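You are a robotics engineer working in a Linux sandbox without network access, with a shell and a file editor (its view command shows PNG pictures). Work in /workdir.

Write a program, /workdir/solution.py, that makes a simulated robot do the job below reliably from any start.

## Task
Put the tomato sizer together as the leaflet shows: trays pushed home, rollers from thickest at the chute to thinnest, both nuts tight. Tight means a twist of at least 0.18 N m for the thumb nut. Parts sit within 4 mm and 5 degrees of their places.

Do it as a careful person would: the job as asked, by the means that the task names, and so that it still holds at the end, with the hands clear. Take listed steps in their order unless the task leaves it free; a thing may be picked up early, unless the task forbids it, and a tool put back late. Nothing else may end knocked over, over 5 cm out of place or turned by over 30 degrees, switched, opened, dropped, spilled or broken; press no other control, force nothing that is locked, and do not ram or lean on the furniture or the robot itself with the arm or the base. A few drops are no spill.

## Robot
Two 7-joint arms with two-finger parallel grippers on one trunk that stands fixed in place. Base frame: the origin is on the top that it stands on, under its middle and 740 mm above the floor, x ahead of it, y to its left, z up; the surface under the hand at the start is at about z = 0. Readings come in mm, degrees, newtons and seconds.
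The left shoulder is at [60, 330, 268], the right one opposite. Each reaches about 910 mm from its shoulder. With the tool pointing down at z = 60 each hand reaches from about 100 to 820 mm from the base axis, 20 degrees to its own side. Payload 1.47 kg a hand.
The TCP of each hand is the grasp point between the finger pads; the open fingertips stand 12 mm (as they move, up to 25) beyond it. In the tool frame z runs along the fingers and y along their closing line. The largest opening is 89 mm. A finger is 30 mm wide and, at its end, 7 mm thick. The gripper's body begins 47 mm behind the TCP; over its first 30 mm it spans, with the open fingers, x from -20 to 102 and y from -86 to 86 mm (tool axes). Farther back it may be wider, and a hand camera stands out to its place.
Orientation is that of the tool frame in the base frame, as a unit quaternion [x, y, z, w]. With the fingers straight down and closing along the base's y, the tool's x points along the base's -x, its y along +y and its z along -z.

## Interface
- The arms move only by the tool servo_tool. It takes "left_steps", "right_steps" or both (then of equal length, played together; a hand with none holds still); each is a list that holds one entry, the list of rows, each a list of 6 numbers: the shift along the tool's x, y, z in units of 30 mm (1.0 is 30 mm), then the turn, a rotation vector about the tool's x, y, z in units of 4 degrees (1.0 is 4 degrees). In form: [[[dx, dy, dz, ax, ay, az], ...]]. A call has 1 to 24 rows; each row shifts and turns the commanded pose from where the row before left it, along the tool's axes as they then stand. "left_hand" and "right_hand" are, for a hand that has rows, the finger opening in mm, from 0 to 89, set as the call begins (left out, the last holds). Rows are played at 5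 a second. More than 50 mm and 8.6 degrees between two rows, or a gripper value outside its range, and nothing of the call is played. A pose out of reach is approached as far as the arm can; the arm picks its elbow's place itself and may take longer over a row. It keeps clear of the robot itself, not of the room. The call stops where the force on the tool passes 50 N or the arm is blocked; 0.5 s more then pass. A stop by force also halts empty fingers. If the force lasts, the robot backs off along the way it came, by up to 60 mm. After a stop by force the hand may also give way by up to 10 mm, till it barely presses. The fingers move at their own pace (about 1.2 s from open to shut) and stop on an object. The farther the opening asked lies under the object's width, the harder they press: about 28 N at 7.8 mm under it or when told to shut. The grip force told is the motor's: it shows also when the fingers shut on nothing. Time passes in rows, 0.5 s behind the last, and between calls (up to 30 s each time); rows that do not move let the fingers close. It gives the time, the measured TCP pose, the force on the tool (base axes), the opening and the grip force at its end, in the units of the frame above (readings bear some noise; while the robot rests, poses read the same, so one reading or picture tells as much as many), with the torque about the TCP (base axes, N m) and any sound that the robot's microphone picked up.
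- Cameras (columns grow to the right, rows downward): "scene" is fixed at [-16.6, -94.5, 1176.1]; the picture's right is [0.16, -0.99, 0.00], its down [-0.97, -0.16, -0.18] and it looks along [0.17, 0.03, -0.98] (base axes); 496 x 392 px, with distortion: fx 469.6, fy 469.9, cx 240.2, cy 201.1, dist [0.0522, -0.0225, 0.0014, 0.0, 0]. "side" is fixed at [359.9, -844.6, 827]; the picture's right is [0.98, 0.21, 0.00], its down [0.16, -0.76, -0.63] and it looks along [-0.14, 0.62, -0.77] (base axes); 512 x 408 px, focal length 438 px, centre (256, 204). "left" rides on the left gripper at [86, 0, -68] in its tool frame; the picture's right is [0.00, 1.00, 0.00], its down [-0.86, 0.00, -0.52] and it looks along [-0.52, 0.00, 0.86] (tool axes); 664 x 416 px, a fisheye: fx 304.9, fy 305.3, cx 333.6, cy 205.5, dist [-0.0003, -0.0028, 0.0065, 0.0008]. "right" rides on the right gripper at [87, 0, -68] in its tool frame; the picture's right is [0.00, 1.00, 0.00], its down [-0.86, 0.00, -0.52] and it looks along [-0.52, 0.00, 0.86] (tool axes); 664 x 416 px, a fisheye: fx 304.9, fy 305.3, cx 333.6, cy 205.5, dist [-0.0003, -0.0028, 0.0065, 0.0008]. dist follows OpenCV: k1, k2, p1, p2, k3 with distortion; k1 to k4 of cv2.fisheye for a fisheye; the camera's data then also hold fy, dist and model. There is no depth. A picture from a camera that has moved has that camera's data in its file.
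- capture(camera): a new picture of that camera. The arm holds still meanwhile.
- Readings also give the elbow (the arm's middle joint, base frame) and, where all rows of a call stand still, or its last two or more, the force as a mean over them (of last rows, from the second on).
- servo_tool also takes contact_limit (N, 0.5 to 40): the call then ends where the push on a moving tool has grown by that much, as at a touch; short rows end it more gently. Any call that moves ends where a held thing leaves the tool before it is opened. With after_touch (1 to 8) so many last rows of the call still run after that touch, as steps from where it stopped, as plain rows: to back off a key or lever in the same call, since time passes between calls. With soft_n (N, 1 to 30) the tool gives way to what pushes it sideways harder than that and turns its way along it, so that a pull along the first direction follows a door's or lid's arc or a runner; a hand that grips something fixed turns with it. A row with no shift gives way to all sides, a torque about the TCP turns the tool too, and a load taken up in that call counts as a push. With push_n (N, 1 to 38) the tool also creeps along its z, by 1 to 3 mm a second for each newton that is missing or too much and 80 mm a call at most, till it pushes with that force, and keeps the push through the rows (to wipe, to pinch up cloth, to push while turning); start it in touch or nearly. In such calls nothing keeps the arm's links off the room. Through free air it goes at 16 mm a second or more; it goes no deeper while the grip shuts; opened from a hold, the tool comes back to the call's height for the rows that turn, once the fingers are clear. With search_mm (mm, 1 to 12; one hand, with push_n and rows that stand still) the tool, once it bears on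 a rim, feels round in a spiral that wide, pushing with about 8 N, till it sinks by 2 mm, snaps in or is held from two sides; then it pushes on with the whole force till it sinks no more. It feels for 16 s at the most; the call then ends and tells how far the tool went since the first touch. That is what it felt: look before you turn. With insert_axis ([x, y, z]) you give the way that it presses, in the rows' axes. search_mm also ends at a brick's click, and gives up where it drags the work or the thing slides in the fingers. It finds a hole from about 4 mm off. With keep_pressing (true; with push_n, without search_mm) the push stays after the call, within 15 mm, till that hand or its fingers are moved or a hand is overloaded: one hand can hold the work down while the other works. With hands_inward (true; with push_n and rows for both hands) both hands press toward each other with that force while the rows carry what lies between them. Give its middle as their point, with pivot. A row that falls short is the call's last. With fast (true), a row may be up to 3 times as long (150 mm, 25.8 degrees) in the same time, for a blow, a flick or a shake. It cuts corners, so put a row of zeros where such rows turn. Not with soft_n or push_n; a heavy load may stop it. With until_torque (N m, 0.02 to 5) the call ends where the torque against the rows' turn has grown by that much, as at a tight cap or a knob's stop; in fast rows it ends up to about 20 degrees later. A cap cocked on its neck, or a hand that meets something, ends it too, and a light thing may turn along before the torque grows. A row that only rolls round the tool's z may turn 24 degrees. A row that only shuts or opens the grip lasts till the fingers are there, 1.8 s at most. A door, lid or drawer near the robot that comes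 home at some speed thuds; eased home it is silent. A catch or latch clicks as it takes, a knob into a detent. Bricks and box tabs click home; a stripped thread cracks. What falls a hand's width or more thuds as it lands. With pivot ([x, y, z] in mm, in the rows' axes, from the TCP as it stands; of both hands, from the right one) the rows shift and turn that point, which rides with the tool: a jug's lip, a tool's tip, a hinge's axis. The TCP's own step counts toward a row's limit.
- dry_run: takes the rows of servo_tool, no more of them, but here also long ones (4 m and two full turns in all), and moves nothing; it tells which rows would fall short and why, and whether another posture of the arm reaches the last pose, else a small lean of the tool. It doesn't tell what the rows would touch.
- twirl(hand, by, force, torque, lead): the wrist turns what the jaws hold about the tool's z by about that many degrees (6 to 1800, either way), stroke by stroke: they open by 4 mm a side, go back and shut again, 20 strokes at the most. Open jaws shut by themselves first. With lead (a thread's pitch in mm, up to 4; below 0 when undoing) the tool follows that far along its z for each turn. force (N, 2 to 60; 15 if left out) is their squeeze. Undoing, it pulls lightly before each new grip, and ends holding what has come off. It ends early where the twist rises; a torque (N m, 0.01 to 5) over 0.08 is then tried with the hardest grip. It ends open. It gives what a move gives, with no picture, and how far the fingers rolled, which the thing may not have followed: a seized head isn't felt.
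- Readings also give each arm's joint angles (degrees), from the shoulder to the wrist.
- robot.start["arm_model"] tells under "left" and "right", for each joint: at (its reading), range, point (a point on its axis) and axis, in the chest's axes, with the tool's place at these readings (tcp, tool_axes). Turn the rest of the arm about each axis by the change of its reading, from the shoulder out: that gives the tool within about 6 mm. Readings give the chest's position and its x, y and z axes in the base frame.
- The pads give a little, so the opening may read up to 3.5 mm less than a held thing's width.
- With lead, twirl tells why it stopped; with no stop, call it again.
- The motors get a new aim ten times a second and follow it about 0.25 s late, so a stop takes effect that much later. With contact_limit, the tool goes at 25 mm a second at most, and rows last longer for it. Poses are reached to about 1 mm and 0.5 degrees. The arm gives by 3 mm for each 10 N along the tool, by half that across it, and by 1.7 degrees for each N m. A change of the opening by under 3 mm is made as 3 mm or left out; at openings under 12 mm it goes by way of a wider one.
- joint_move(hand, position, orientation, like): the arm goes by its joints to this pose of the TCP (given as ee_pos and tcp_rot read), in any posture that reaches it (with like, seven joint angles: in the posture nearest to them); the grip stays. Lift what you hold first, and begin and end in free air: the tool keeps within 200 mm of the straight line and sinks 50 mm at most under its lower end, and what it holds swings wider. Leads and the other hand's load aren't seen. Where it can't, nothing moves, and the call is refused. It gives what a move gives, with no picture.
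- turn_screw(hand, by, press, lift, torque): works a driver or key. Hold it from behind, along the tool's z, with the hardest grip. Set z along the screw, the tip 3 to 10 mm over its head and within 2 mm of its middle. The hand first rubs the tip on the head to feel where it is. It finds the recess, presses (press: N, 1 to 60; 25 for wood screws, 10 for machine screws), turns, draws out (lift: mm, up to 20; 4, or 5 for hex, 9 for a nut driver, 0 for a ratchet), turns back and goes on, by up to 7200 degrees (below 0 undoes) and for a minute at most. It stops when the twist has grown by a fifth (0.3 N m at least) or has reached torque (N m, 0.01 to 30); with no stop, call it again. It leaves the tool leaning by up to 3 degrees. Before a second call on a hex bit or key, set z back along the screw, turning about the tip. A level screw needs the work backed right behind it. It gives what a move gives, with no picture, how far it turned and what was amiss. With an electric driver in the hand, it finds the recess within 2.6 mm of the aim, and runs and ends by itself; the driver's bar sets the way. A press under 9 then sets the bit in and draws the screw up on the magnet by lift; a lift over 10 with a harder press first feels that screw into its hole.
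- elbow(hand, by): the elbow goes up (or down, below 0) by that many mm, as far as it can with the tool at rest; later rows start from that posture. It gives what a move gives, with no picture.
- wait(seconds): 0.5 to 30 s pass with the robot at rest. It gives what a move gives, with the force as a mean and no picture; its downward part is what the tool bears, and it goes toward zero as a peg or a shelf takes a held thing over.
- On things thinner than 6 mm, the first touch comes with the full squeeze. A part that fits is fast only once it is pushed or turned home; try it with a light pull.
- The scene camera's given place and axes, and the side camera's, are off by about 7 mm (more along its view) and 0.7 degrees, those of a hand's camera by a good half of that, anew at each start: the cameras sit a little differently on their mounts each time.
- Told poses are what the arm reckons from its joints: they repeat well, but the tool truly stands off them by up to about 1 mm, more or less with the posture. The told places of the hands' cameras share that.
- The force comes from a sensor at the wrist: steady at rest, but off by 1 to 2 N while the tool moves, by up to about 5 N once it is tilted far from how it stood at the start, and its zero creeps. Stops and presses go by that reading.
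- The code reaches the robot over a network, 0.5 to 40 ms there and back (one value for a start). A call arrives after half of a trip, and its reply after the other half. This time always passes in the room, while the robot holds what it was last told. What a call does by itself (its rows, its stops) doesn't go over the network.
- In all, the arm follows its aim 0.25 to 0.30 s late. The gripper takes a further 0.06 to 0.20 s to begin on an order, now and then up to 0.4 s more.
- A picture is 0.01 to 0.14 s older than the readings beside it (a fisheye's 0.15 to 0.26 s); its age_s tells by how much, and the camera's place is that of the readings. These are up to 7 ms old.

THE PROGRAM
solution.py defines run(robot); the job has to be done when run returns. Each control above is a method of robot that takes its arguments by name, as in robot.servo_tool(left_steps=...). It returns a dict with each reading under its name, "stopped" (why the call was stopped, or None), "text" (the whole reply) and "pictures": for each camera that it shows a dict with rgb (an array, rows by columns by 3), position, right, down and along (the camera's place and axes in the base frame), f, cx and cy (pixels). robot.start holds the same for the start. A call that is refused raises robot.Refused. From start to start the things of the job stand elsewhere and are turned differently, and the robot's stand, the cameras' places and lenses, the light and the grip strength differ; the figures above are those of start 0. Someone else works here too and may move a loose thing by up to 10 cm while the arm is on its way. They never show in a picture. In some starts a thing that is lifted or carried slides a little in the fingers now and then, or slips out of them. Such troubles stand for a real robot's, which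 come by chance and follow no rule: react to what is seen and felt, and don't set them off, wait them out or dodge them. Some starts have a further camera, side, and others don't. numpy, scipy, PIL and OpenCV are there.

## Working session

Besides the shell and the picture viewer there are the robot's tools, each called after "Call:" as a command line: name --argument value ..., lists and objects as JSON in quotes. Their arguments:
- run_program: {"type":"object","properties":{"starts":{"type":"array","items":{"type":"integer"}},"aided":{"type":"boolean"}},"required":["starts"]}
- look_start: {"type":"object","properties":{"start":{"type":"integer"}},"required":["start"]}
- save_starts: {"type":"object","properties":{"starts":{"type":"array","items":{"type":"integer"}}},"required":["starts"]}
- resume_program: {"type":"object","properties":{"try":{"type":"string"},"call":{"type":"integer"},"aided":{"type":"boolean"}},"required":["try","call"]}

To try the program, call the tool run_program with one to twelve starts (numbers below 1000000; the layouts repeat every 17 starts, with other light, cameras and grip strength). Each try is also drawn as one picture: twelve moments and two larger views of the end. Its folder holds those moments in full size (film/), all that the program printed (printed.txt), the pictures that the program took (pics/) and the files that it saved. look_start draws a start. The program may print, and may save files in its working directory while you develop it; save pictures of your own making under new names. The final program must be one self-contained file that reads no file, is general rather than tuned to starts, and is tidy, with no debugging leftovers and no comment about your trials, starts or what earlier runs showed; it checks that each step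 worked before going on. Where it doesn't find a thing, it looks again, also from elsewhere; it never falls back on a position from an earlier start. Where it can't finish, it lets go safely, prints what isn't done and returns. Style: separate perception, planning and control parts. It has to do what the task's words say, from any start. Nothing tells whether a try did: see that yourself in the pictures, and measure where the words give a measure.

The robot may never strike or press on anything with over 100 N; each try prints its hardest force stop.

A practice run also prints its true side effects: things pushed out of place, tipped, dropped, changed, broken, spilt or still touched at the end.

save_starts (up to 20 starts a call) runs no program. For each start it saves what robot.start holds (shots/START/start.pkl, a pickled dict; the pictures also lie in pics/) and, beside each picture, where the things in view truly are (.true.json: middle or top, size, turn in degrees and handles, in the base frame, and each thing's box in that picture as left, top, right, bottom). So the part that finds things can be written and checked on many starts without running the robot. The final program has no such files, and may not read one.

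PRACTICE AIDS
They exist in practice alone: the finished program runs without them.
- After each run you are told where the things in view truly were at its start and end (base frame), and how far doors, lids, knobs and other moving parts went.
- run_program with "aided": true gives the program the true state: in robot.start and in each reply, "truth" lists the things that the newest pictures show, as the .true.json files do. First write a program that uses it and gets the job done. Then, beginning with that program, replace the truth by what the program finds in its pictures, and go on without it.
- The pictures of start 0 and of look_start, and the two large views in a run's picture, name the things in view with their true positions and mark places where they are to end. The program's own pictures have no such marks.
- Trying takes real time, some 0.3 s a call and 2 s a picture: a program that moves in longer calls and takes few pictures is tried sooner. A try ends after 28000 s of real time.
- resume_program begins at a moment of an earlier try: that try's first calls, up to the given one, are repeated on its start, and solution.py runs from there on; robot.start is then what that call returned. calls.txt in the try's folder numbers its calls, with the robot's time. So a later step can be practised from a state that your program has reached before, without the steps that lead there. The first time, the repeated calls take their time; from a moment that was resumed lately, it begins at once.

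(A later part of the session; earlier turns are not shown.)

```bash
cd /workdir && ls && ls dev src && wc -l src/*.py && cat build.sh && cat src/a_base.py src/b_models.py
```

```text
build.sh
dev
pics
runs
shots
solution.py
src
start0
v
dev:
c0.npy
cal.pkl
cal0.npy
ctl0.py
ed.py
ff.py
fitdims.py
gather.py
h.py
hook.py
lay.py
leaf.py
lib0.py
m0.pkl
mont.py
pk.py
sol.py
src_v1
stats.py
t.py
t1.py
t10.py
t11.py
t12.py
t2.py
t3.py
t4.py
t5.py
t6.py
t7.py
t8.py
t9.py

src:
a_base.py
b_models.py
c_see.py
d_plan.py
e_arm.py
f_job.py
  107 src/a_base.py
  304 src/b_models.py
  603 src/c_see.py
  342 src/d_plan.py
  122 src/e_arm.py
  500 src/f_job.py
 1978 total
#!/bin/bash
cd /workdir
cat src/a_base.py src/b_models.py src/c_see.py src/d_plan.py src/e_arm.py src/f_job.py > dev/sol.py
if [ "$1" = final ]; then grep -v '# DEV$' dev/sol.py > solution.py; else cat dev/sol.py dev/hook.py > solution.py; fi
python -c "import sys;sys.path.insert(0,'/workdir');import solution" && wc -l solution.py
"""Assembles the tomato sizer: trays, rollers, keeper bars, thumb nuts.

Units are mm, degrees and newtons. Poses are 4 x 4 matrices in the base frame.
The file has four parts: geometry and models, perception, planning, control.
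"""
import functools
import heapq
import itertools
import re
from dataclasses import dataclass

import cv2
import numpy as np
from scipy import ndimage
from scipy.spatial.transform import Rotation


# =============================================================================
# Geometry
# =============================================================================

def shift(x=0.0, y=0.0, z=0.0):
    pose = np.eye(4)
    pose[:3, 3] = x, y, z
    return pose


def turn(x=0.0, y=0.0, z=0.0):
    """Rotation given as a rotation vector in degrees."""
    pose = np.eye(4)
    pose[:3, :3] = Rotation.from_rotvec([x, y, z], degrees=True).as_matrix()
    return pose


def step(six):
    return shift(*six[:3]) @ turn(*six[3:])


def six_of(pose):
    return np.r_[pose[:3, 3], Rotation.from_matrix(pose[:3, :3]).as_rotvec(degrees=True)]


def inverse(pose):
    result = np.eye(4)
    result[:3, :3] = pose[:3, :3].T
    result[:3, 3] = -pose[:3, :3].T @ pose[:3, 3]
    return result


def apply(pose, points):
    return np.asarray(points, float) @ pose[:3, :3].T + pose[:3, 3]


def unit(vectors):
    return vectors / np.maximum(np.linalg.norm(vectors, axis=-1, keepdims=True), 1e-9)


def wrap(angle, period=360.0):
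    return (angle + period / 2) % period - period / 2


def bearing(vector):
    return float(np.degrees(np.arctan2(vector[1], vector[0])))


def distance(a, b):
    """Level distance between the origins of two poses."""
    return float(np.linalg.norm(a[:2, 3] - b[:2, 3]))


def slant(pose, axis=2):
    """Angle between one axis of a pose and the vertical."""
    return float(np.degrees(np.arccos(np.clip(pose[2, axis], -1, 1))))


def about(point, rotation):
    return shift(*point) @ rotation @ shift(*-point)


def level_axes(origin, y_axis):
    """Axes with the given y and a level x."""
    axes, x_axis = shift(*origin), unit(np.cross(y_axis, [0, 0, 1]))
    axes[:3, :3] = np.c_[x_axis, y_axis, np.cross(x_axis, y_axis)]
    return axes


DOWN = turn(y=180)


def hand_pose(position, yaw=0.0, pitch=0.0):
    """Fingers down, the camera looking along yaw; pitch swings the fingers that way."""
    return shift(*position) @ turn(z=yaw) @ turn(y=-pitch) @ DOWN


def yaw_and_lean(tool):
    """Splits a tool's orientation into turn(z=yaw) @ turn(*lean) @ DOWN."""
    x, y, z, w = Rotation.from_matrix((tool @ DOWN)[:3, :3]).as_quat()
    yaw = wrap(2 * np.degrees(np.arctan2(z, w)))
    return yaw, six_of(turn(z=-yaw) @ tool @ DOWN)[3:5]


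def line(start, end, length, angle=8.0):
    """Poses along the straight way from start to end, the start left out."""
    change = six_of(inverse(start) @ end)
    count = max(1, int(np.ceil(max(np.linalg.norm(change[:3]) / length,
                                   np.linalg.norm(change[3:]) / angle))))
    return [start @ step(change * (k + 1) / count) for k in range(count)]


# =============================================================================
# Models
# =============================================================================
# The sizer's own axes: origin on the table between the studs, x from the front
# wall to the back wall, y toward the chute. A part's own axes: x along it, z up,
# origin in the middle of its underside (of a roller: on its axis).

WALL_INNER, WALL_OUTER, WALL_HALF, WALL_TOP = 44.0, 60.0, 125.0, 78.0
PLATE_TOP, RAIL_TOP, LINTEL, BAY_EDGE = 4.0, 12.0, 40.0, 86.0
NOTCHES, NOTCH_HALF, AXLE_HEIGHT = (84.0, 28.0, -28.0, -84.0), 6.9, 70.0
BAYS, RAILS = (58.0, 0.0, -58.0), (87.0, 29.0, -29.0, -87.0)
STUD_X, STUD_TOP, PIN_Y, PIN_TOP = 52.0, 98.0, 110.0, 86.0
TRAY_HALF, TAB_END, ROLLER_HALF, BAR_HEIGHT, NUT_HEIGHT = 53.0, 81.0, 42.0, 12.0, 17.0
RACK_HEIGHT = 30.0
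HUES = {"red": (0, 10), "orange": (21, 9), "yellow": (45, 12), "green": (136, 22), "blue": (220, 16)}


def box(x, y, z):
    return np.array([sorted(x), sorted(y), sorted(z)], float).T


def box_points(bounds, spacing):
    """Points on the faces of a box."""
    counts = np.ceil((bounds[1] - bounds[0]) / spacing).astype(int) + 1
    grid = np.array(list(itertools.product(*map(np.linspace, bounds[0], bounds[1], counts))))
    return grid[(np.isclose(grid, bounds[0]) | np.isclose(grid, bounds[1])).any(axis=1)]


def crossing(eye, points, boxes, margin=0.3):
    """Where the rays from eye (0) through points (1) enter and leave each box."""
    rays = points - eye
    rays = np.where(np.abs(rays) < 1e-9, 1e-9, rays)[:, None]
    near, far = (boxes[:, 0] + margin - eye) / rays, (boxes[:, 1] - margin - eye) / rays
    return np.minimum(near, far).max(axis=2), np.maximum(near, far).min(axis=2)


def edge(start, end, spacing, *vectors):
    """Samples of a straight edge: rows of point, direction and the given vectors."""
    start, end = np.array(start, float), np.array(end, float)
    count = max(1, round(np.linalg.norm(end - start) / spacing))
    return [[start + (end - start) * (k + 0.5) / count, unit(end - start), *vectors]
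            for k in range(count)]


def prism(section, low, high, spacing, pose=np.eye(4)):
    """Edge samples of an upright convex prism, with the normals of the two faces at each."""
    rows, up = [], np.array([0.0, 0.0, 1.0])
    following = np.roll(section, -1, axis=0)
    normals = unit(np.cross(np.c_[following - section, np.zeros(len(section))], up))
    for k, (a, b) in enumerate(zip(section, following)):
        rows += edge([*a, low], [*b, low], spacing, normals[k], -up)
        rows += edge([*a, high], [*b, high], spacing, normals[k], up)
        rows += edge([*a, low], [*a, high], spacing, normals[k], normals[k - 1])
    return np.array(rows) @ pose[:3, :3].T + np.array([1, 0, 0, 0])[:, None] * pose[:3, 3]


def circle(radius, count=40):
    angles = np.linspace(0, 2 * np.pi, count, endpoint=False)
    return radius * np.c_[np.cos(angles), np.sin(angles)]


def rectangle(x, y):
    return np.array([[x[0], y[0]], [x[1], y[0]], [x[1], y[1]], [x[0], y[1]]], float)


def rounded(half_x, half_y, radius):
    arc = circle(radius, 12) @ turn(z=15)[:2, :2].T
    return arc + np.sign(arc) * [half_x - radius, half_y - radius]


class Wireframe:
    """Fixed edges, each with the direction toward its brighter side."""

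    def __init__(self, rows, boxes=()):
        self.points, self.along, self.brighter = np.array(rows, float).reshape(-1, 3, 3).transpose(1, 0, 2)
        self.boxes = np.array(boxes).reshape(-1, 2, 3)

    def edges(self, eye):
        enter, leave = crossing(eye, self.points, self.boxes)
        keep = ~((enter < leave) & (enter < 1) & (leave > 0)).any(axis=1)
        return self.points[keep], self.along[keep], self.brighter[keep]


def bore(x, radius, height):
    """Wireframe rows for the rims of an upright hole through a part."""
    return [[(x + radius * c, radius * s, z), (-s, c, 0), (c, s, 0)] for c, s in circle(1.0, 20) for z in (0, height)]


def pierces(eye, points, piece):
    """Which of the rays from eye through points meet a prism."""
    normals = np.unique(piece[:, 2:].reshape(-1, 3).round(4), axis=0)
    room = (piece[:, 0] @ normals.T).max(axis=0) + 0.3 - normals @ eye
    pace = (points - eye) @ normals.T + 1e-9
    return np.where(pace < 0, room / pace, 0).max(axis=1) < np.where(pace > 0, room / pace, np.inf).min(axis=1)


@dataclass(eq=False)
class Kind:
    """A loose part: its prisms and marks for seeing it, its boxes for keeping clear of it.

    sides are the turns by which it can lie on the table, the right way up first.
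    """
    name: str
    family: str
    colour: str
    body: np.ndarray
    pieces: list
    boxes: list
    marks: list
    sides: tuple

    def __post_init__(self):
        self.boxes, self.marks = np.array(self.boxes), Wireframe(self.marks, [self.body])
        self.middle, self.size = self.body.mean(axis=0), np.ptp(self.body, axis=0)
        self.points = np.vstack([box_points(bounds, 8) for bounds in self.boxes])
        self.sides = [self.laid(turn(*angles)) for angles in self.sides]

    def laid(self, pose):
        """The pose shifted so that the part touches the table with its middle over the origin."""
        return shift(*-apply(pose, self.middle)[:2], -apply(pose, self.points)[:, 2].min()) @ pose

    def settled(self, pose):
        """The pose in which the part lies on the table on the side that is most nearly down."""
        up = pose[2, :3]
        if self is NUT and abs(up[2]) < 0.65:
            side = unit(up * [1, 1, 0])
        else:
            side = max((side[2, :3] for side in self.sides), key=up.dot)
        axis = np.cross(pose[:3, :3] @ side, [0, 0, 1])
        angle = np.degrees(np.arctan2(np.linalg.norm(axis), side @ up))
        return shift(*apply(pose, self.middle)[:2]) @ self.laid(turn(*unit(axis) * angle) @ pose)

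    def edges(self, eye):
        """The outline seen from eye: points, directions, and directions into the part."""
        rows = []
        for piece in self.pieces:
            sight = eye - piece[:, 0]
            outline = piece[(piece[:, 2] * sight).sum(axis=1) * (piece[:, 3] * sight).sum(axis=1) < 0]
            for other in self.pieces:
                if other is not piece:
                    outline = outline[~pierces(eye, outline[:, 0], other)]
            rows.append(outline)
        points, along, first, second = np.vstack(rows).transpose(1, 0, 2)
        return points, along, -(first + second)


def steps_round(radius):
    """Half sides of three rectangles that together fill a circle."""
    return radius * np.array([[1, 0.33], [0.76, 0.76], [0.33, 1]])


def tray_kind(colour):
    body = box((-TRAY_HALF, TRAY_HALF), (-25, 25), (0, 34))
    pieces = [prism(rounded(TRAY_HALF, 24.8, 4.6), 3.5, 34, 4),
              prism(rectangle((1 - TAB_END, -TRAY_HALF), (-4.5, 4.5)), 12, 32, 3)]
    rim = [row for s in (-1, 1) for row in edge((-45, s * 22.3, 34), (45, s * 22.3, 34), 6, (0, s, 0))
           + edge((s * 50.3, -18, 34), (s * 50.3, 18, 34), 6, (s, 0, 0))]
    return Kind(f"{colour} tray", "tray", colour, body, pieces, [body, box((-TAB_END, -TRAY_HALF), (-5, 5), (12, 32))],
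                rim, ((0, 0, 0), (90, 0, 0), (-90, 0, 0), (180, 0, 0)))


def roller_kind(name, radius):
    length = -ROLLER_HALF, ROLLER_HALF
    piece = prism(circle(radius - 0.15), 0.5 - ROLLER_HALF, ROLLER_HALF - 0.5, 4, turn(y=90))
    return Kind(f"{name} roller", "roller", "blue", box(length, (-radius, radius), (-radius, radius)), [piece],
                [box(length, (-y, y), (-z, z)) for y, z in steps_round(radius)] + AXLES, [], ((0, 0, 0),))


def bar_kind():
    body = box((-125, 125), (-8, 8), (0, BAR_HEIGHT))
    holes = bore(0, 3.6, BAR_HEIGHT) + bore(PIN_Y, 3.2, BAR_HEIGHT) + bore(-PIN_Y, 3.2, BAR_HEIGHT)
    return Kind("keeper bar", "bar", "orange", body, [prism(rectangle((-124.6, 124.6), (-7.9, 7.9)), 0.4, BAR_HEIGHT, 3)],
                [body], holes, ((0, 0, 0), (90, 0, 0), (-90, 0, 0)))


def nut_kind():
    pieces = [prism(circle(13.4), 5.2, 16.8, 3), prism(circle(7.9, 24), 0.2, 5.2, 3)]
    boxes = [box((-x, x), (-y, y), (5, NUT_HEIGHT)) for x, y in steps_round(13.5)] + [box((-7, 7), (-7, 7), (0, 5))]
    return Kind("thumb nut", "nut", "black", box((-13.5, 13.5), (-13.5, 13.5), (0, NUT_HEIGHT)), pieces, boxes,
                bore(0, 4.0, NUT_HEIGHT), ((0, 0, 0), (180, 0, 0)))


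AXLES = [box((s * ROLLER_HALF, s * 62), (-4, 4), (-4, 4)) for s in (-1, 1)]
TRAYS = [tray_kind(colour) for colour in ("green", "yellow", "red")]
ROLLERS = [roller_kind(*entry) for entry in (("thickest", 20.0), ("thick", 17.0), ("thin", 14.0), ("thinnest", 11.0))]
BAR, NUT = bar_kind(), nut_kind()
COLOUR_GROUPS = [[kind] for kind in TRAYS] + [ROLLERS, [BAR], [NUT]]


def wall_tops():
    """The stretches in y of the flat wall tops between the notches."""
    ends = sorted([-WALL_HALF, WALL_HALF] + [y + s * NOTCH_HALF for y in NOTCHES for s in (-1, 1)])
    return list(zip(ends[::2], ends[1::2]))


CHUTE = [box((-28, 28), (142, 148), (PLATE_TOP, 95)), box((-42, 42), (127, 144), (81, 94)),
         box((-42, 42), (144, 160), (90, 104)), box((-42, 42), (160, 176), (100, 113))]
CHUTE += [box((s * 40, s * 43), y, z) for s in (-1, 1)
          for y, z in (((124, 150), (84, 117)), ((150, 177), (97, 134)))]
WALLS = [box((s * WALL_INNER, s * WALL_OUTER), (-WALL_HALF, WALL_HALF), (PLATE_TOP, WALL_TOP))
         for s in (-1, 1)]
POSTS = [box((s * STUD_X - 3, s * STUD_X + 3), (y - 3, y + 3), (WALL_TOP, top))
         for s in (-1, 1) for y, top in ((-PIN_Y, PIN_TOP), (0, STUD_TOP), (PIN_Y, PIN_TOP))]
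SIZER_BOXES = np.array(CHUTE + WALLS + POSTS + [box((-85, 70), (-158, 158), (0, PLATE_TOP))])
RACK_BOXES = np.array([box((s * 44, s * 54), (-110, 110), (0, RACK_HEIGHT + 4)) for s in (-1, 1)]
                      + [box((-60, 60), (-110, 110), (0, 5))])


def sizer_wireframe(covers=()):
    """The sizer's edges; covers are the boxes of the parts that are on it."""
    x_axis, y_axis, z_axis = np.eye(3)
    rows, boxes = [], CHUTE + list(covers)
    for s in (-1, 1):
        inner, outer = s * WALL_INNER, s * WALL_OUTER
        boxes.append(box((inner, outer), (-WALL_HALF, WALL_HALF), (PLATE_TOP, AXLE_HEIGHT - 4)))
        for low, high in wall_tops():
            rows += edge((inner, low + 2, WALL_TOP), (inner, high - 2, WALL_TOP), 6, s * x_axis)
            rows += edge((outer, low + 2, WALL_TOP), (outer, high - 2, WALL_TOP), 6, -s * x_axis)
            rows += edge((inner + 2 * s, low, WALL_TOP), (outer - 2 * s, low, WALL_TOP), 4, y_axis)
            rows += edge((inner + 2 * s, high, WALL_TOP), (outer - 2 * s, high, WALL_TOP), 4, -y_axis)
            boxes.append(box((inner, outer), (low, high), (PLATE_TOP, WALL_TOP)))
        rows += edge((-WALL_OUTER, s * BAY_EDGE, PLATE_TOP + 3), (-WALL_OUTER, s * BAY_EDGE, LINTEL - 2),
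                     4, s * y_axis)
        for y in RAILS:
            rows += edge((-40, y + 3 * s, RAIL_TOP), (40, y + 3 * s, RAIL_TOP), 10, -s * y_axis)
    rows += edge((-WALL_OUTER, -BAY_EDGE + 4, LINTEL), (-WALL_OUTER, BAY_EDGE - 4, LINTEL), 6, z_axis)
    rows += edge((WALL_INNER, -120, PLATE_TOP), (WALL_INNER, 120, PLATE_TOP), 12, z_axis)
    return Wireframe(rows, boxes)


SURROUNDINGS = np.array([box((350, 450), (-900, 900), (0, 900)), box((-450, 350), (-900, -570), (0, 50)),
                         box((-450, 350), (530, 1500), (0, 100)), box((60, 350), (530, 1500), (0, 280))])
SHEET = shift(z=6) @ turn(y=30)
SHEET_BOXES = np.array([box((0, 45), (-210, 210), (0, 297)), box((45, 140), (-210, 210), (70, 190))])


def leaflet_wireframe(spacing):
    """The outline of the leaflet in the axes of its sheet, which leans back on a stand."""
    _, y_axis, z_axis = np.eye(3)
    return Wireframe(edge((0, -205, 0), (0, 205, 0), spacing, z_axis)
                     + edge((0, -205, 297), (0, 205, 297), spacing, -z_axis)
                     + edge((0, -210, 5), (0, -210, 292), spacing, y_axis)
                     + edge((0, 210, 5), (0, 210, 292), spacing, -y_axis))


HAND_CAMERA = shift(86.7, 0, -68) @ turn(z=90) @ turn(x=-31.14)


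def tip_reach(gap):
    """How far the fingertips stand beyond the TCP at an opening."""
    return float(np.interp(gap, [0, 10, 28, 40, 60, 75, 89], [24.2, 25.0, 24.9, 24.0, 21.1, 17.4, 12.2]))


def finger_boxes(gap):
    half, tip = gap / 2, tip_reach(gap)
    return [part for s in (-1, 1) for part in (
        box((-15, 15), (s * half, s * (half + 7)), (tip - 17, tip)),
        box((-15, 15), (s * half, s * (half + 9)), (tip - 38, tip - 17)))]


def gripper_boxes(gap):
    """The gripper in its tool axes: fingers, links, body, camera."""
    half, tip, knee = gap / 2, tip_reach(gap), 57 + 0.33 * gap
    boxes = finger_boxes(gap)
    for s in (-1, 1):
        boxes += [box((-14, 14), (s * half * 0.9, s * (half + 17)), (tip - 52, tip - 38)),
                  box((-10, 10), (s * half * 0.8, s * (half + knee + 17) / 2), (tip - 64, tip - 48)),
                  box((-8, 8), (s * 30, s * knee), (tip - 100, tip - 60))]
    return boxes + [box((-22, 22), (-54, 54), (-100, -49)), box((-38, 38), (-52, 52), (-200, -100)),
                    box((-60, -34), (-22, 22), (-124, -77)), box((74, 109), (-16, 16), (-101, -58)),
                    box((34, 80), (-6, 6), (-128, -88))]


def finger_wireframe(gap):
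    """The outline of the wide open fingers as the hand's own camera sees it."""
    x_axis, y_axis, z_axis = np.eye(3)
    rows = []
    for s in (-1, 1):
        pad = s * gap / 2
        rows += edge((-14.4, pad, -22), (-14.4, pad, 6), 2, -x_axis)
        rows += edge((-10, pad, 10.45), (10, pad, 10.45), 2, z_axis)
        rows += edge((15, pad + s * 2.6, 10.5), (15, pad + s * 6, 10.5), 0.6, z_axis)
        rows += edge((15, pad + s * 7.6, -3), (15, pad + s * 7.6, 9), 1.5, s * y_axis)
    return Wireframe(rows)


@dataclass(eq=False)
class Seat:
    """Where a part belongs, in the sizer's axes."""
    name: str
    kind: Kind
    home: np.ndarray


SIDES = (("back", STUD_X), ("front", -STUD_X))
STEPS = [
    [Seat(kind.name, kind, shift(WALL_INNER - TRAY_HALF, y, PLATE_TOP)) for kind, y in zip(TRAYS, BAYS)],
    [Seat(kind.name, kind, shift(0, y, AXLE_HEIGHT)) for kind, y in zip(ROLLERS, NOTCHES)],
    [Seat(f"{side} keeper bar", BAR, shift(x, 0, WALL_TOP) @ turn(z=90)) for side, x in SIDES],
    [Seat(f"{side} thumb nut", NUT, shift(x, 0, WALL_TOP + BAR_HEIGHT)) for side, x in SIDES],
]
SEATS = [seat for seats in STEPS for seat in seats]
```

```bash
cd /workdir && cat src/d_plan.py
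```

```text
# =============================================================================
# Planning
# =============================================================================

OPEN, RELEASE = 89.0, 10.0
HOVER, TRAY_LEFT = 70.0, 67.0
SWING_RADIUS = 280.0
STEEPEST = 63.0
SHOULDER_HEIGHT, WRIST, WRIST_OFFSET = 268.0, 247.0, 76.0
FOREARM = box_points(box((-55, 300), (-65, 65), (-65, 0)), 30)


@functools.cache
def hand_points(gap, spacing):
    return np.vstack([box_points(bounds, spacing) for bounds in gripper_boxes(gap)])


def arm_points(arm, tools, gap, spacing=7):
    """Points on the gripper and under the forearm, one set for each of some tool poses."""
    sets = []
    for tool in tools:
        wrist = apply(tool, [0, 0, -WRIST])
        sets.append(np.vstack([apply(tool, hand_points(round(gap), spacing)),
                               apply(shift(*wrist) @ turn(z=bearing(arm.shoulder - wrist[:2])), FOREARM)]))
    return np.array(sets)


def distances(points, solids, enough):
    """The distance from each point to the nearest solid; below zero inside one."""
    flat = points.reshape(-1, 3)
    result = np.full(len(flat), float(enough))
    for pose, boxes in solids:
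        local = apply(inverse(pose), flat)
        near = ((local > boxes.min(axis=(0, 1)) - enough) & (local < boxes.max(axis=(0, 1)) + enough)).all(axis=1)
        if near.any():
            beyond = np.maximum(boxes[:, :1] - local[near], local[near] - boxes[:, 1:])
            each = np.linalg.norm(beyond.clip(0), axis=2) + beyond.max(axis=2).clip(None, 0)
            result[near] = np.minimum(result[near], each.min(axis=0))
    return result.reshape(points.shape[:-1])


def clearance(points, solids, enough=40.0):
    return distances(points, solids, enough).min()


def crowding(room):
    """The cost of passing a solid at that distance."""
    return np.inf if room < 1.0 else max(0.0, 8.0 - room) ** 2 / 10


def polar(arm, tool):
    """A tool pose as radius and azimuth from the shoulder, height, wrist angle and lean."""
    offset, (yaw, lean) = tool[:2, 3] - arm.shoulder, yaw_and_lean(tool)
    wrist = wrap(arm.sign * (yaw - bearing(offset)) + 180) - 180
    return np.r_[np.hypot(*offset), bearing(offset), tool[2, 3], wrist, lean]


def from_polar(arm, values):
    radius, azimuth, height, wrist, *lean = values
    position = apply(turn(z=azimuth), [radius, 0, height]) + [*arm.shoulder, 0]
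    return shift(*position) @ turn(z=azimuth + arm.sign * wrist) @ turn(*lean) @ DOWN


def strain(arm, tool):
    """How awkward a tool pose is for an arm; infinite where it is plainly out of reach."""
    _, azimuth, _, wrist, *_ = polar(arm, tool)
    joint = apply(tool, [0, 0, -WRIST])
    offset = joint - [*arm.shoulder, SHOULDER_HEIGHT]
    stretch = np.hypot(offset @ tool[:3, 2], np.linalg.norm(offset @ tool[:3, :2]) - WRIST_OFFSET)
    if not 70 < stretch < 640 or abs(wrist + 180) > 170 or abs(azimuth) > 150 or slant(tool @ DOWN) > STEEPEST:
        return np.inf
    excess = np.array([(185 - stretch) / 40, (stretch - 500) / 70, (abs(wrist + 180) - 100) / 40,
                       (arm.sign * azimuth - 45) / 25, (330 - np.linalg.norm(joint[:2] - arm.shoulder * [1, -1])) / 60])
    return float((excess.clip(0) ** 2).sum())


def in_order(candidates, *further_costs):
    """Candidates (cost, item) from the cheapest on. The further costs are worked out only when needed."""
    heap = [(cost, k, 0, item) for k, (cost, item) in enumerate(candidates) if np.isfinite(cost)]
    heapq.heapify(heap)
    while heap:
        cost, k, done, item = heapq.heappop(heap)
        if done == len(further_costs):
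            yield item
        elif np.isfinite(cost := cost + further_costs[done](item)):
            heapq.heappush(heap, (cost, k, done + 1, item))


@dataclass(eq=False)
class Grasp:
    """A way to take a thing: the tool's pose in the thing's axes, the width held and the opening before."""
    thing: Thing
    hand: np.ndarray
    width: float
    opening: float
    cost: float

    @property
    def tool(self):
        return self.thing.pose @ self.hand

    @property
    def load(self):
        """The thing's points in the tool's axes."""
        return apply(inverse(self.hand), self.thing.kind.points)


def grasps(thing):
    """Grasps from above across a part's width, and across its height where it lies on its side."""
    kind, upright = thing.kind, slant(thing.pose) < 30
    places, depths, leans = {
        "tray": ((-22, -34, -10, 0, 28) if abs(thing.pose[2, 2]) > 0.7 else (-40, 40), (-2,), (0, 10, 20, 32)),
        "roller": ((0,) if thing.laid_out else (0, 22, -22), (-10, -4), (0, 14, 28)),
        "bar": ((0, -50, 50, -90, 90), (-2,), (0, 14)),
        "nut": ((0,), (-4,) if thing.lowest < 1 else (-4, 0, 3), (0, 15, 28))}[kind.family]
    stances = [(0, depth, lean, (depth - depths[0]) / 3 + (lean / 20) ** 2)
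               for depth in depths for lean in {*leans, *np.negative(leans)}]
    if kind is NUT and not upright:
        stances.append((7 if slant(thing.pose) > 135 else 1, -4, -55, 2.0))
    closings = [(1, turn(z=heading)[:3, 1]) for heading in range(0, 360, 20 if kind is NUT else 180)]
    closings += [(2, [0, 0, sign]) for sign in (-1, 1) if kind.family != "roller"]
    for (axis, closing), place in itertools.product(closings, places):
        closing, width = thing.pose[:3, :3] @ closing, kind.size[axis]
        if abs(closing[2]) > 0.5:
            continue
        axes = level_axes(apply(thing.pose, kind.middle + [place, 0, 0]), closing)
        for (ahead, depth, lean, cost), room in itertools.product(stances, (18, 9)):
            height = max(depth, 2.5 + 15 * abs(np.sin(np.radians(lean))) - axes[2, 3])
            tool = axes @ hand_pose([ahead, 0, height], 0, lean) @ shift(z=-tip_reach(width))
            cost += abs(place - places[0]) / 25 + (room < 18) * 0.7 + 20 * closing[2] ** 2
            yield Grasp(thing, inverse(thing.pose) @ tool, width, width + room, cost)


def quarter_turns(kind, pose):
    """How many quarter turns a part is from the right way up once it has settled."""
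    return round(slant(kind.settled(pose)) / 90)


def outcomes(grasp):
    """Poses over the origin in which a held part can be let go, with their costs.

    A part that lies on a wrong side is also tipped, as far as it takes to make it fall on the next one.
    """
    kind, pose = grasp.thing.kind, grasp.thing.kind.settled(grasp.thing.pose)
    poses, turns = [pose], quarter_turns(kind, pose)
    if turns:
        axis, angle = ((pose @ grasp.hand)[:3, 1], 90) if kind is NUT else (pose[:3, 0], 48 if turns == 1 else 60)
        poses += [turn(*sign * angle * axis) @ pose for sign in (-1, 1)]
    for pose in poses:
        pose = kind.laid(turn(z=-yaw_and_lean(pose @ grasp.hand)[0]) @ pose)
        fall = max(0.0, 1.5 - apply(pose @ grasp.hand, hand_points(round(grasp.width + RELEASE), 25))[:, 2].min())
        if fall < 12 and slant(pose @ grasp.hand @ DOWN) < STEEPEST:
            yield 8 * quarter_turns(kind, pose) + fall / 4, shift(z=fall) @ pose


def fit_for_seating(kind, hand):
    """Bars have to be held near the middle, and nuts on the axis that they are turned about."""
    aside = np.linalg.norm(apply(hand, [0, 0, 17])[:2])
    if kind is NUT:
        return aside < 3 and slant(hand) > 174
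    return kind is not BAR or aside < 9 and slant(hand) > 165


def ways_in(seat):
    """The ways into a seat with their costs. A tray may enter askew to get past something in front of its bay."""
    home, family = seat.home, seat.kind.family
    if family == "tray":
        mouth = np.array([10 - WALL_OUTER, home[1, 3], 0])
        return [(abs(skew) / 2, [about(mouth, turn(z=skew)) @ shift(x, 0, z) @ home for x, z in ((-110, 12), (-110, 0), (-84, 0))]
                 + [shift(x=-TRAY_LEFT) @ home]) for skew in (0, 3, -3, 6, -6)]
    if family == "nut":
        return [(0, [shift(z=z) @ home @ turn(z=heading - twist) for z, twist in ((16, 0), (0, 0), (0, 70), (0, 140))])
                for heading in range(0, 360, 30)]
    return [(0, [shift(z=z) @ home @ turn(z=heading) for z in (34 if family == "roller" else 27, 0)]) for heading in (0, 180)]


@dataclass(eq=False)
class Transfer:
    """One arm takes a thing and brings it through the poses of way, to a seat or (None) aside."""
    arm: object
    grasp: Grasp
    seat: Seat
    way: list

    def tools(self):
        return [pose @ self.grasp.hand for pose in self.way]


def courses(arm, first, last):
    """Ways between two polar poses as lists of small steps: round the shoulder, straight, and wide."""
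    plans = [[first, last]]
    if np.abs(first - last)[[1, 3]].max() > 20:
        plans.insert(0, [first, *(np.r_[max(end[0], SWING_RADIUS), end[1:]] for end in (first, last)), last])
        bend = np.array([0, 25, 0, -25 * arm.sign, 0, 0]) * np.sign(last[1] - first[1])
        plans.append([first, *(np.r_[max(end[0], SWING_RADIUS), end[1:]] for end in (first + bend, last - bend)), last])
    for corners in plans:
        course = [first]
        for a, b in zip(corners, corners[1:]):
            change = b - a
            count = int(max(np.hypot(change[0], change[2]) / 32, abs(change[1]) * max(a[0], b[0]) / 1800,
                            abs(change[1] + arm.sign * change[3]) / 6.5, np.linalg.norm(change[4:]) / 4.5) + 0.99)
            course += [a + change * (k + 1) / count for k in range(count)]
        yield course


class Planner:
    """Chooses arms, grasps and routes that keep clear of what the scene holds."""
    LOW_AIR = np.eye(4), np.array([box((-999, 1999), (-1999, 1999), (-50, 35))])

    def __init__(self, scene):
        self.scene = scene

    def route(self, arm, start, end, grasp=None, roll=None):
        """Up, across and down, with the open hand or with a grasped thing; None if there is no clear way."""
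        first, last = polar(arm, start), polar(arm, end)
        if roll is not None:
            first[3] = roll + wrap(first[3] - roll)
        solids = self.scene.solids(grasp and grasp.thing) + [self.LOW_AIR]
        best = np.inf, None
        for rank, course in enumerate(courses(arm, first, last)):
            for floor in range(max(70, int(min(first[2], last[2]))), 400, 25):
                effort = 2 * rank + (floor - min(first[2], last[2])) / 100
                if effort > best[0]:
                    break
                tools = [from_polar(arm, np.r_[values[:2], max(values[2], floor), values[3:]]) for values in course]
                rooms = distances(arm_points(arm, tools, grasp.width if grasp else OPEN, 25), solids, 20).min(axis=1)
                if grasp:
                    load = np.array([apply(tool, grasp.load[::2]) for tool in tools])
                    rooms = np.minimum(rooms, np.minimum(distances(load, solids, 20),
                                                         distances(load, self.scene.columns, 8) + 12).min(axis=1))
                cost = effort + ((20 - rooms) ** 2).sum() / 20
                if rooms.min() > 3 and cost < best[0]:
                    best = cost, line(start, tools[0], 40) + tools[1:] + line(tools[-1], end, 40)
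                if rooms.min() >= 20:
                    break
        return best[1]

    def viewpoints(self, arms, target, reach, pitches, yaws=range(0, 360, 30)):
        """Arms and tool poses from which the hand's camera sees a point from that far."""
        ahead = apply(HAND_CAMERA, [0, -0.15 * reach, reach])
        views = [(arm, hand_pose(target, yaw, pitch) @ shift(*-ahead), k + abs(wrap(yaw)) / 150)
                 for arm in arms for yaw in yaws for k, pitch in enumerate(pitches)]
        return in_order([(cost + strain(arm, tool) + arm.parked, (arm, tool)) for arm, tool, cost in views],
                        lambda view: crowding(clearance(arm_points(view[0], [view[1]], OPEN, 25), self.scene.solids()) - 20))

    def room_to_pick(self, arm, grasp):
        points = arm_points(arm, [shift(z=height) @ grasp.tool for height in (0, 25, 50, HOVER)], grasp.opening)
        return clearance(points, self.scene.solids(grasp.thing), 9) if points[..., 2].min() > 0.5 else 0.0

    def room_to_place(self, plan):
        scene, thing = self.scene, plan.grasp.thing
        solids = scene.fixtures() + [other.solid for other in (scene.loose if plan.seat else scene.things()) if other is not thing]
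        room = clearance(arm_points(plan.arm, plan.tools(), plan.grasp.width + RELEASE), solids, 9)
        part = np.vstack([apply(pose, thing.kind.points) for pose in plan.way])
        others = [solid for solid in solids if solid[1] is not SIZER_BOXES] + scene.columns
        return min(room, clearance(part, others, 9) + 1)

    def buried(self, thing):
        """Whether another loose part lies on a thing."""
        above = np.vstack([thing.points + [0, 0, height] for height in (12, 24)])
        return clearance(above, [other.solid for other in self.scene.loose
                                 if other is not thing and other.middle[2] > thing.middle[2] + 3]) < -1

    def picking(self, arm, grasp):
        cost = 0.5 * arm.parked + strain(arm, grasp.tool)
        return cost + crowding(self.room_to_pick(arm, grasp)) + 30 * self.buried(grasp.thing) if np.isfinite(cost) else cost

    def placing(self, plan):
        cost = max(strain(plan.arm, tool) for tool in plan.tools())
        return cost + crowding(self.room_to_place(plan)) if np.isfinite(cost) else cost

    def to_seats(self, arms, seats):
        """Transfers that bring a known part straight to one of the seats, by preference to the first."""
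        plans, picking = [], functools.cache(self.picking)
        for rank, seat in enumerate(seats):
            choice = [grasp for thing in self.scene.known(seat.kind) if thing.laid_out
                      for grasp in grasps(thing) if fit_for_seating(seat.kind, grasp.hand)]
            for arm, (cost, way) in itertools.product(arms, ways_in(seat)):
                way = [arm.sizer @ pose for pose in way]
                plans += [(3.0 * rank + cost + grasp.cost, Transfer(arm, grasp, seat, way)) for grasp in choice]
        return in_order(plans, lambda plan: np.inf if strain(plan.arm, plan.grasp.tool) > 4 else picking(plan.arm, plan.grasp),
                        self.placing)

    def approaches(self):
        """The room that the parts still to be fitted need: before the empty bays, and on the sizer."""
        boxes = [box((-200, -60), seat.home[1, 3] + np.array([-38, 38]), (0, 60))
                 for seat in STEPS[0] if seat not in self.scene.fitted]
        return [(self.scene.sizer, np.array(boxes + [box((-70, 70), (-130, 130), (0, 200))]))]

    def free_spots(self, arms, thing):
        """Places on the table where a part is in nobody's way and easy to take again, the best first."""
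        kind, sizer = thing.kind, self.scene.sizer
        solids = self.scene.solids(thing) + self.scene.columns + self.approaches()
        spots = [sizer @ shift(*spot) @ turn(z=heading) for spot in level_grid((-280, 161), (-440, 441), 0, 40).reshape(-1, 3)
                 for heading in ((0,) if kind is NUT else (0, 90))]
        rooms = distances(np.array([apply(spot @ kind.sides[0], kind.points[::5]) for spot in spots]), solids, 80).min(axis=1)

        def easiest(arm, pose):
            return min(strain(arm, hand_pose([*pose[:2, 3], 40], yaw)) for yaw in (0, 120, 240))

        costs = [((80 - room) / 15 + distance(spot, thing.pose) / 200
                  + min(easiest(arm, spot) + easiest(arm, sizer) for arm in arms), spot)
                 for room, spot in zip(rooms, spots) if room > 30]
        return sorted(costs, key=lambda entry: entry[0])

    def aside(self, arms, options, holder=None):
        """Transfers that put a thing down on a free spot with one of the given grasps, nearer to the right way up."""
        kind, picking = options[0].thing.kind, functools.cache(self.picking)
        spots = [(cost, spot @ turn(z=heading)) for cost, spot in self.free_spots(arms, options[0].thing)[:10]
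                 for heading in range(0, 360, 45 if kind is NUT else 180)]

        @functools.cache
        def tipping_on(landed):
            landed = Thing(kind, tidy_pose(kind, np.reshape(landed, (4, 4))))
            return min(self.picking(arm, grasp) for grasp in grasps(landed) if slant(grasp.tool @ DOWN) > 50 for arm in arms)

        def retaking(plan):
            landed = tidy_pose(kind, kind.settled(plan.way[-1])).round(2)
            return min(tipping_on(tuple(landed.flat)), 6) if kind is NUT and quarter_turns(kind, landed) == 1 else 0.0

        def transfers(arm, grasp, pose):
            return [(cost, Transfer(arm, grasp, None, [shift(z=z) @ spot @ pose for z in (40, 0)])) for cost, spot in spots]

        holds = in_order([(grasp.cost + cost, (arm, grasp, pose)) for grasp in options for cost, pose in outcomes(grasp)
                          for arm in ([holder] if holder else arms)], lambda hold: 0.0 if holder else picking(*hold[:2]))
        for hold in holds:
            yield from itertools.islice(in_order(transfers(*hold), self.placing, retaking), 8 if holder else 3)

    def pushes(self, arms, seat, ahead):
        """Ways to push a tray home from that far out, with the fingers on both sides of its tab."""
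        def pushing(arm, out, heading, lean):
            tips = shift(-TRAY_HALF - out, 0, 14) @ turn(y=-lean) @ shift(x=-15) @ turn(z=heading)
            return arm.sizer @ seat.home @ tips @ DOWN @ shift(z=-tip_reach(26))

        plans = []
        for arm, heading, lean in itertools.product(arms, (0, 180), (12, 0, -12, -22)):
            tools = [pushing(arm, ahead + 8, heading, lean), pushing(arm, 15, heading, 12), pushing(arm, 0, heading, 12)]
            tools.insert(0, shift(z=45) @ tools[0])
            plans.append(((12 - lean) / 24 + 2 * arm.parked + max(strain(arm, tool) for tool in tools), (arm, tools)))
        return in_order(plans, lambda plan: crowding(clearance(arm_points(*plan, 26), self.scene.solids(), 9) + 1))
```

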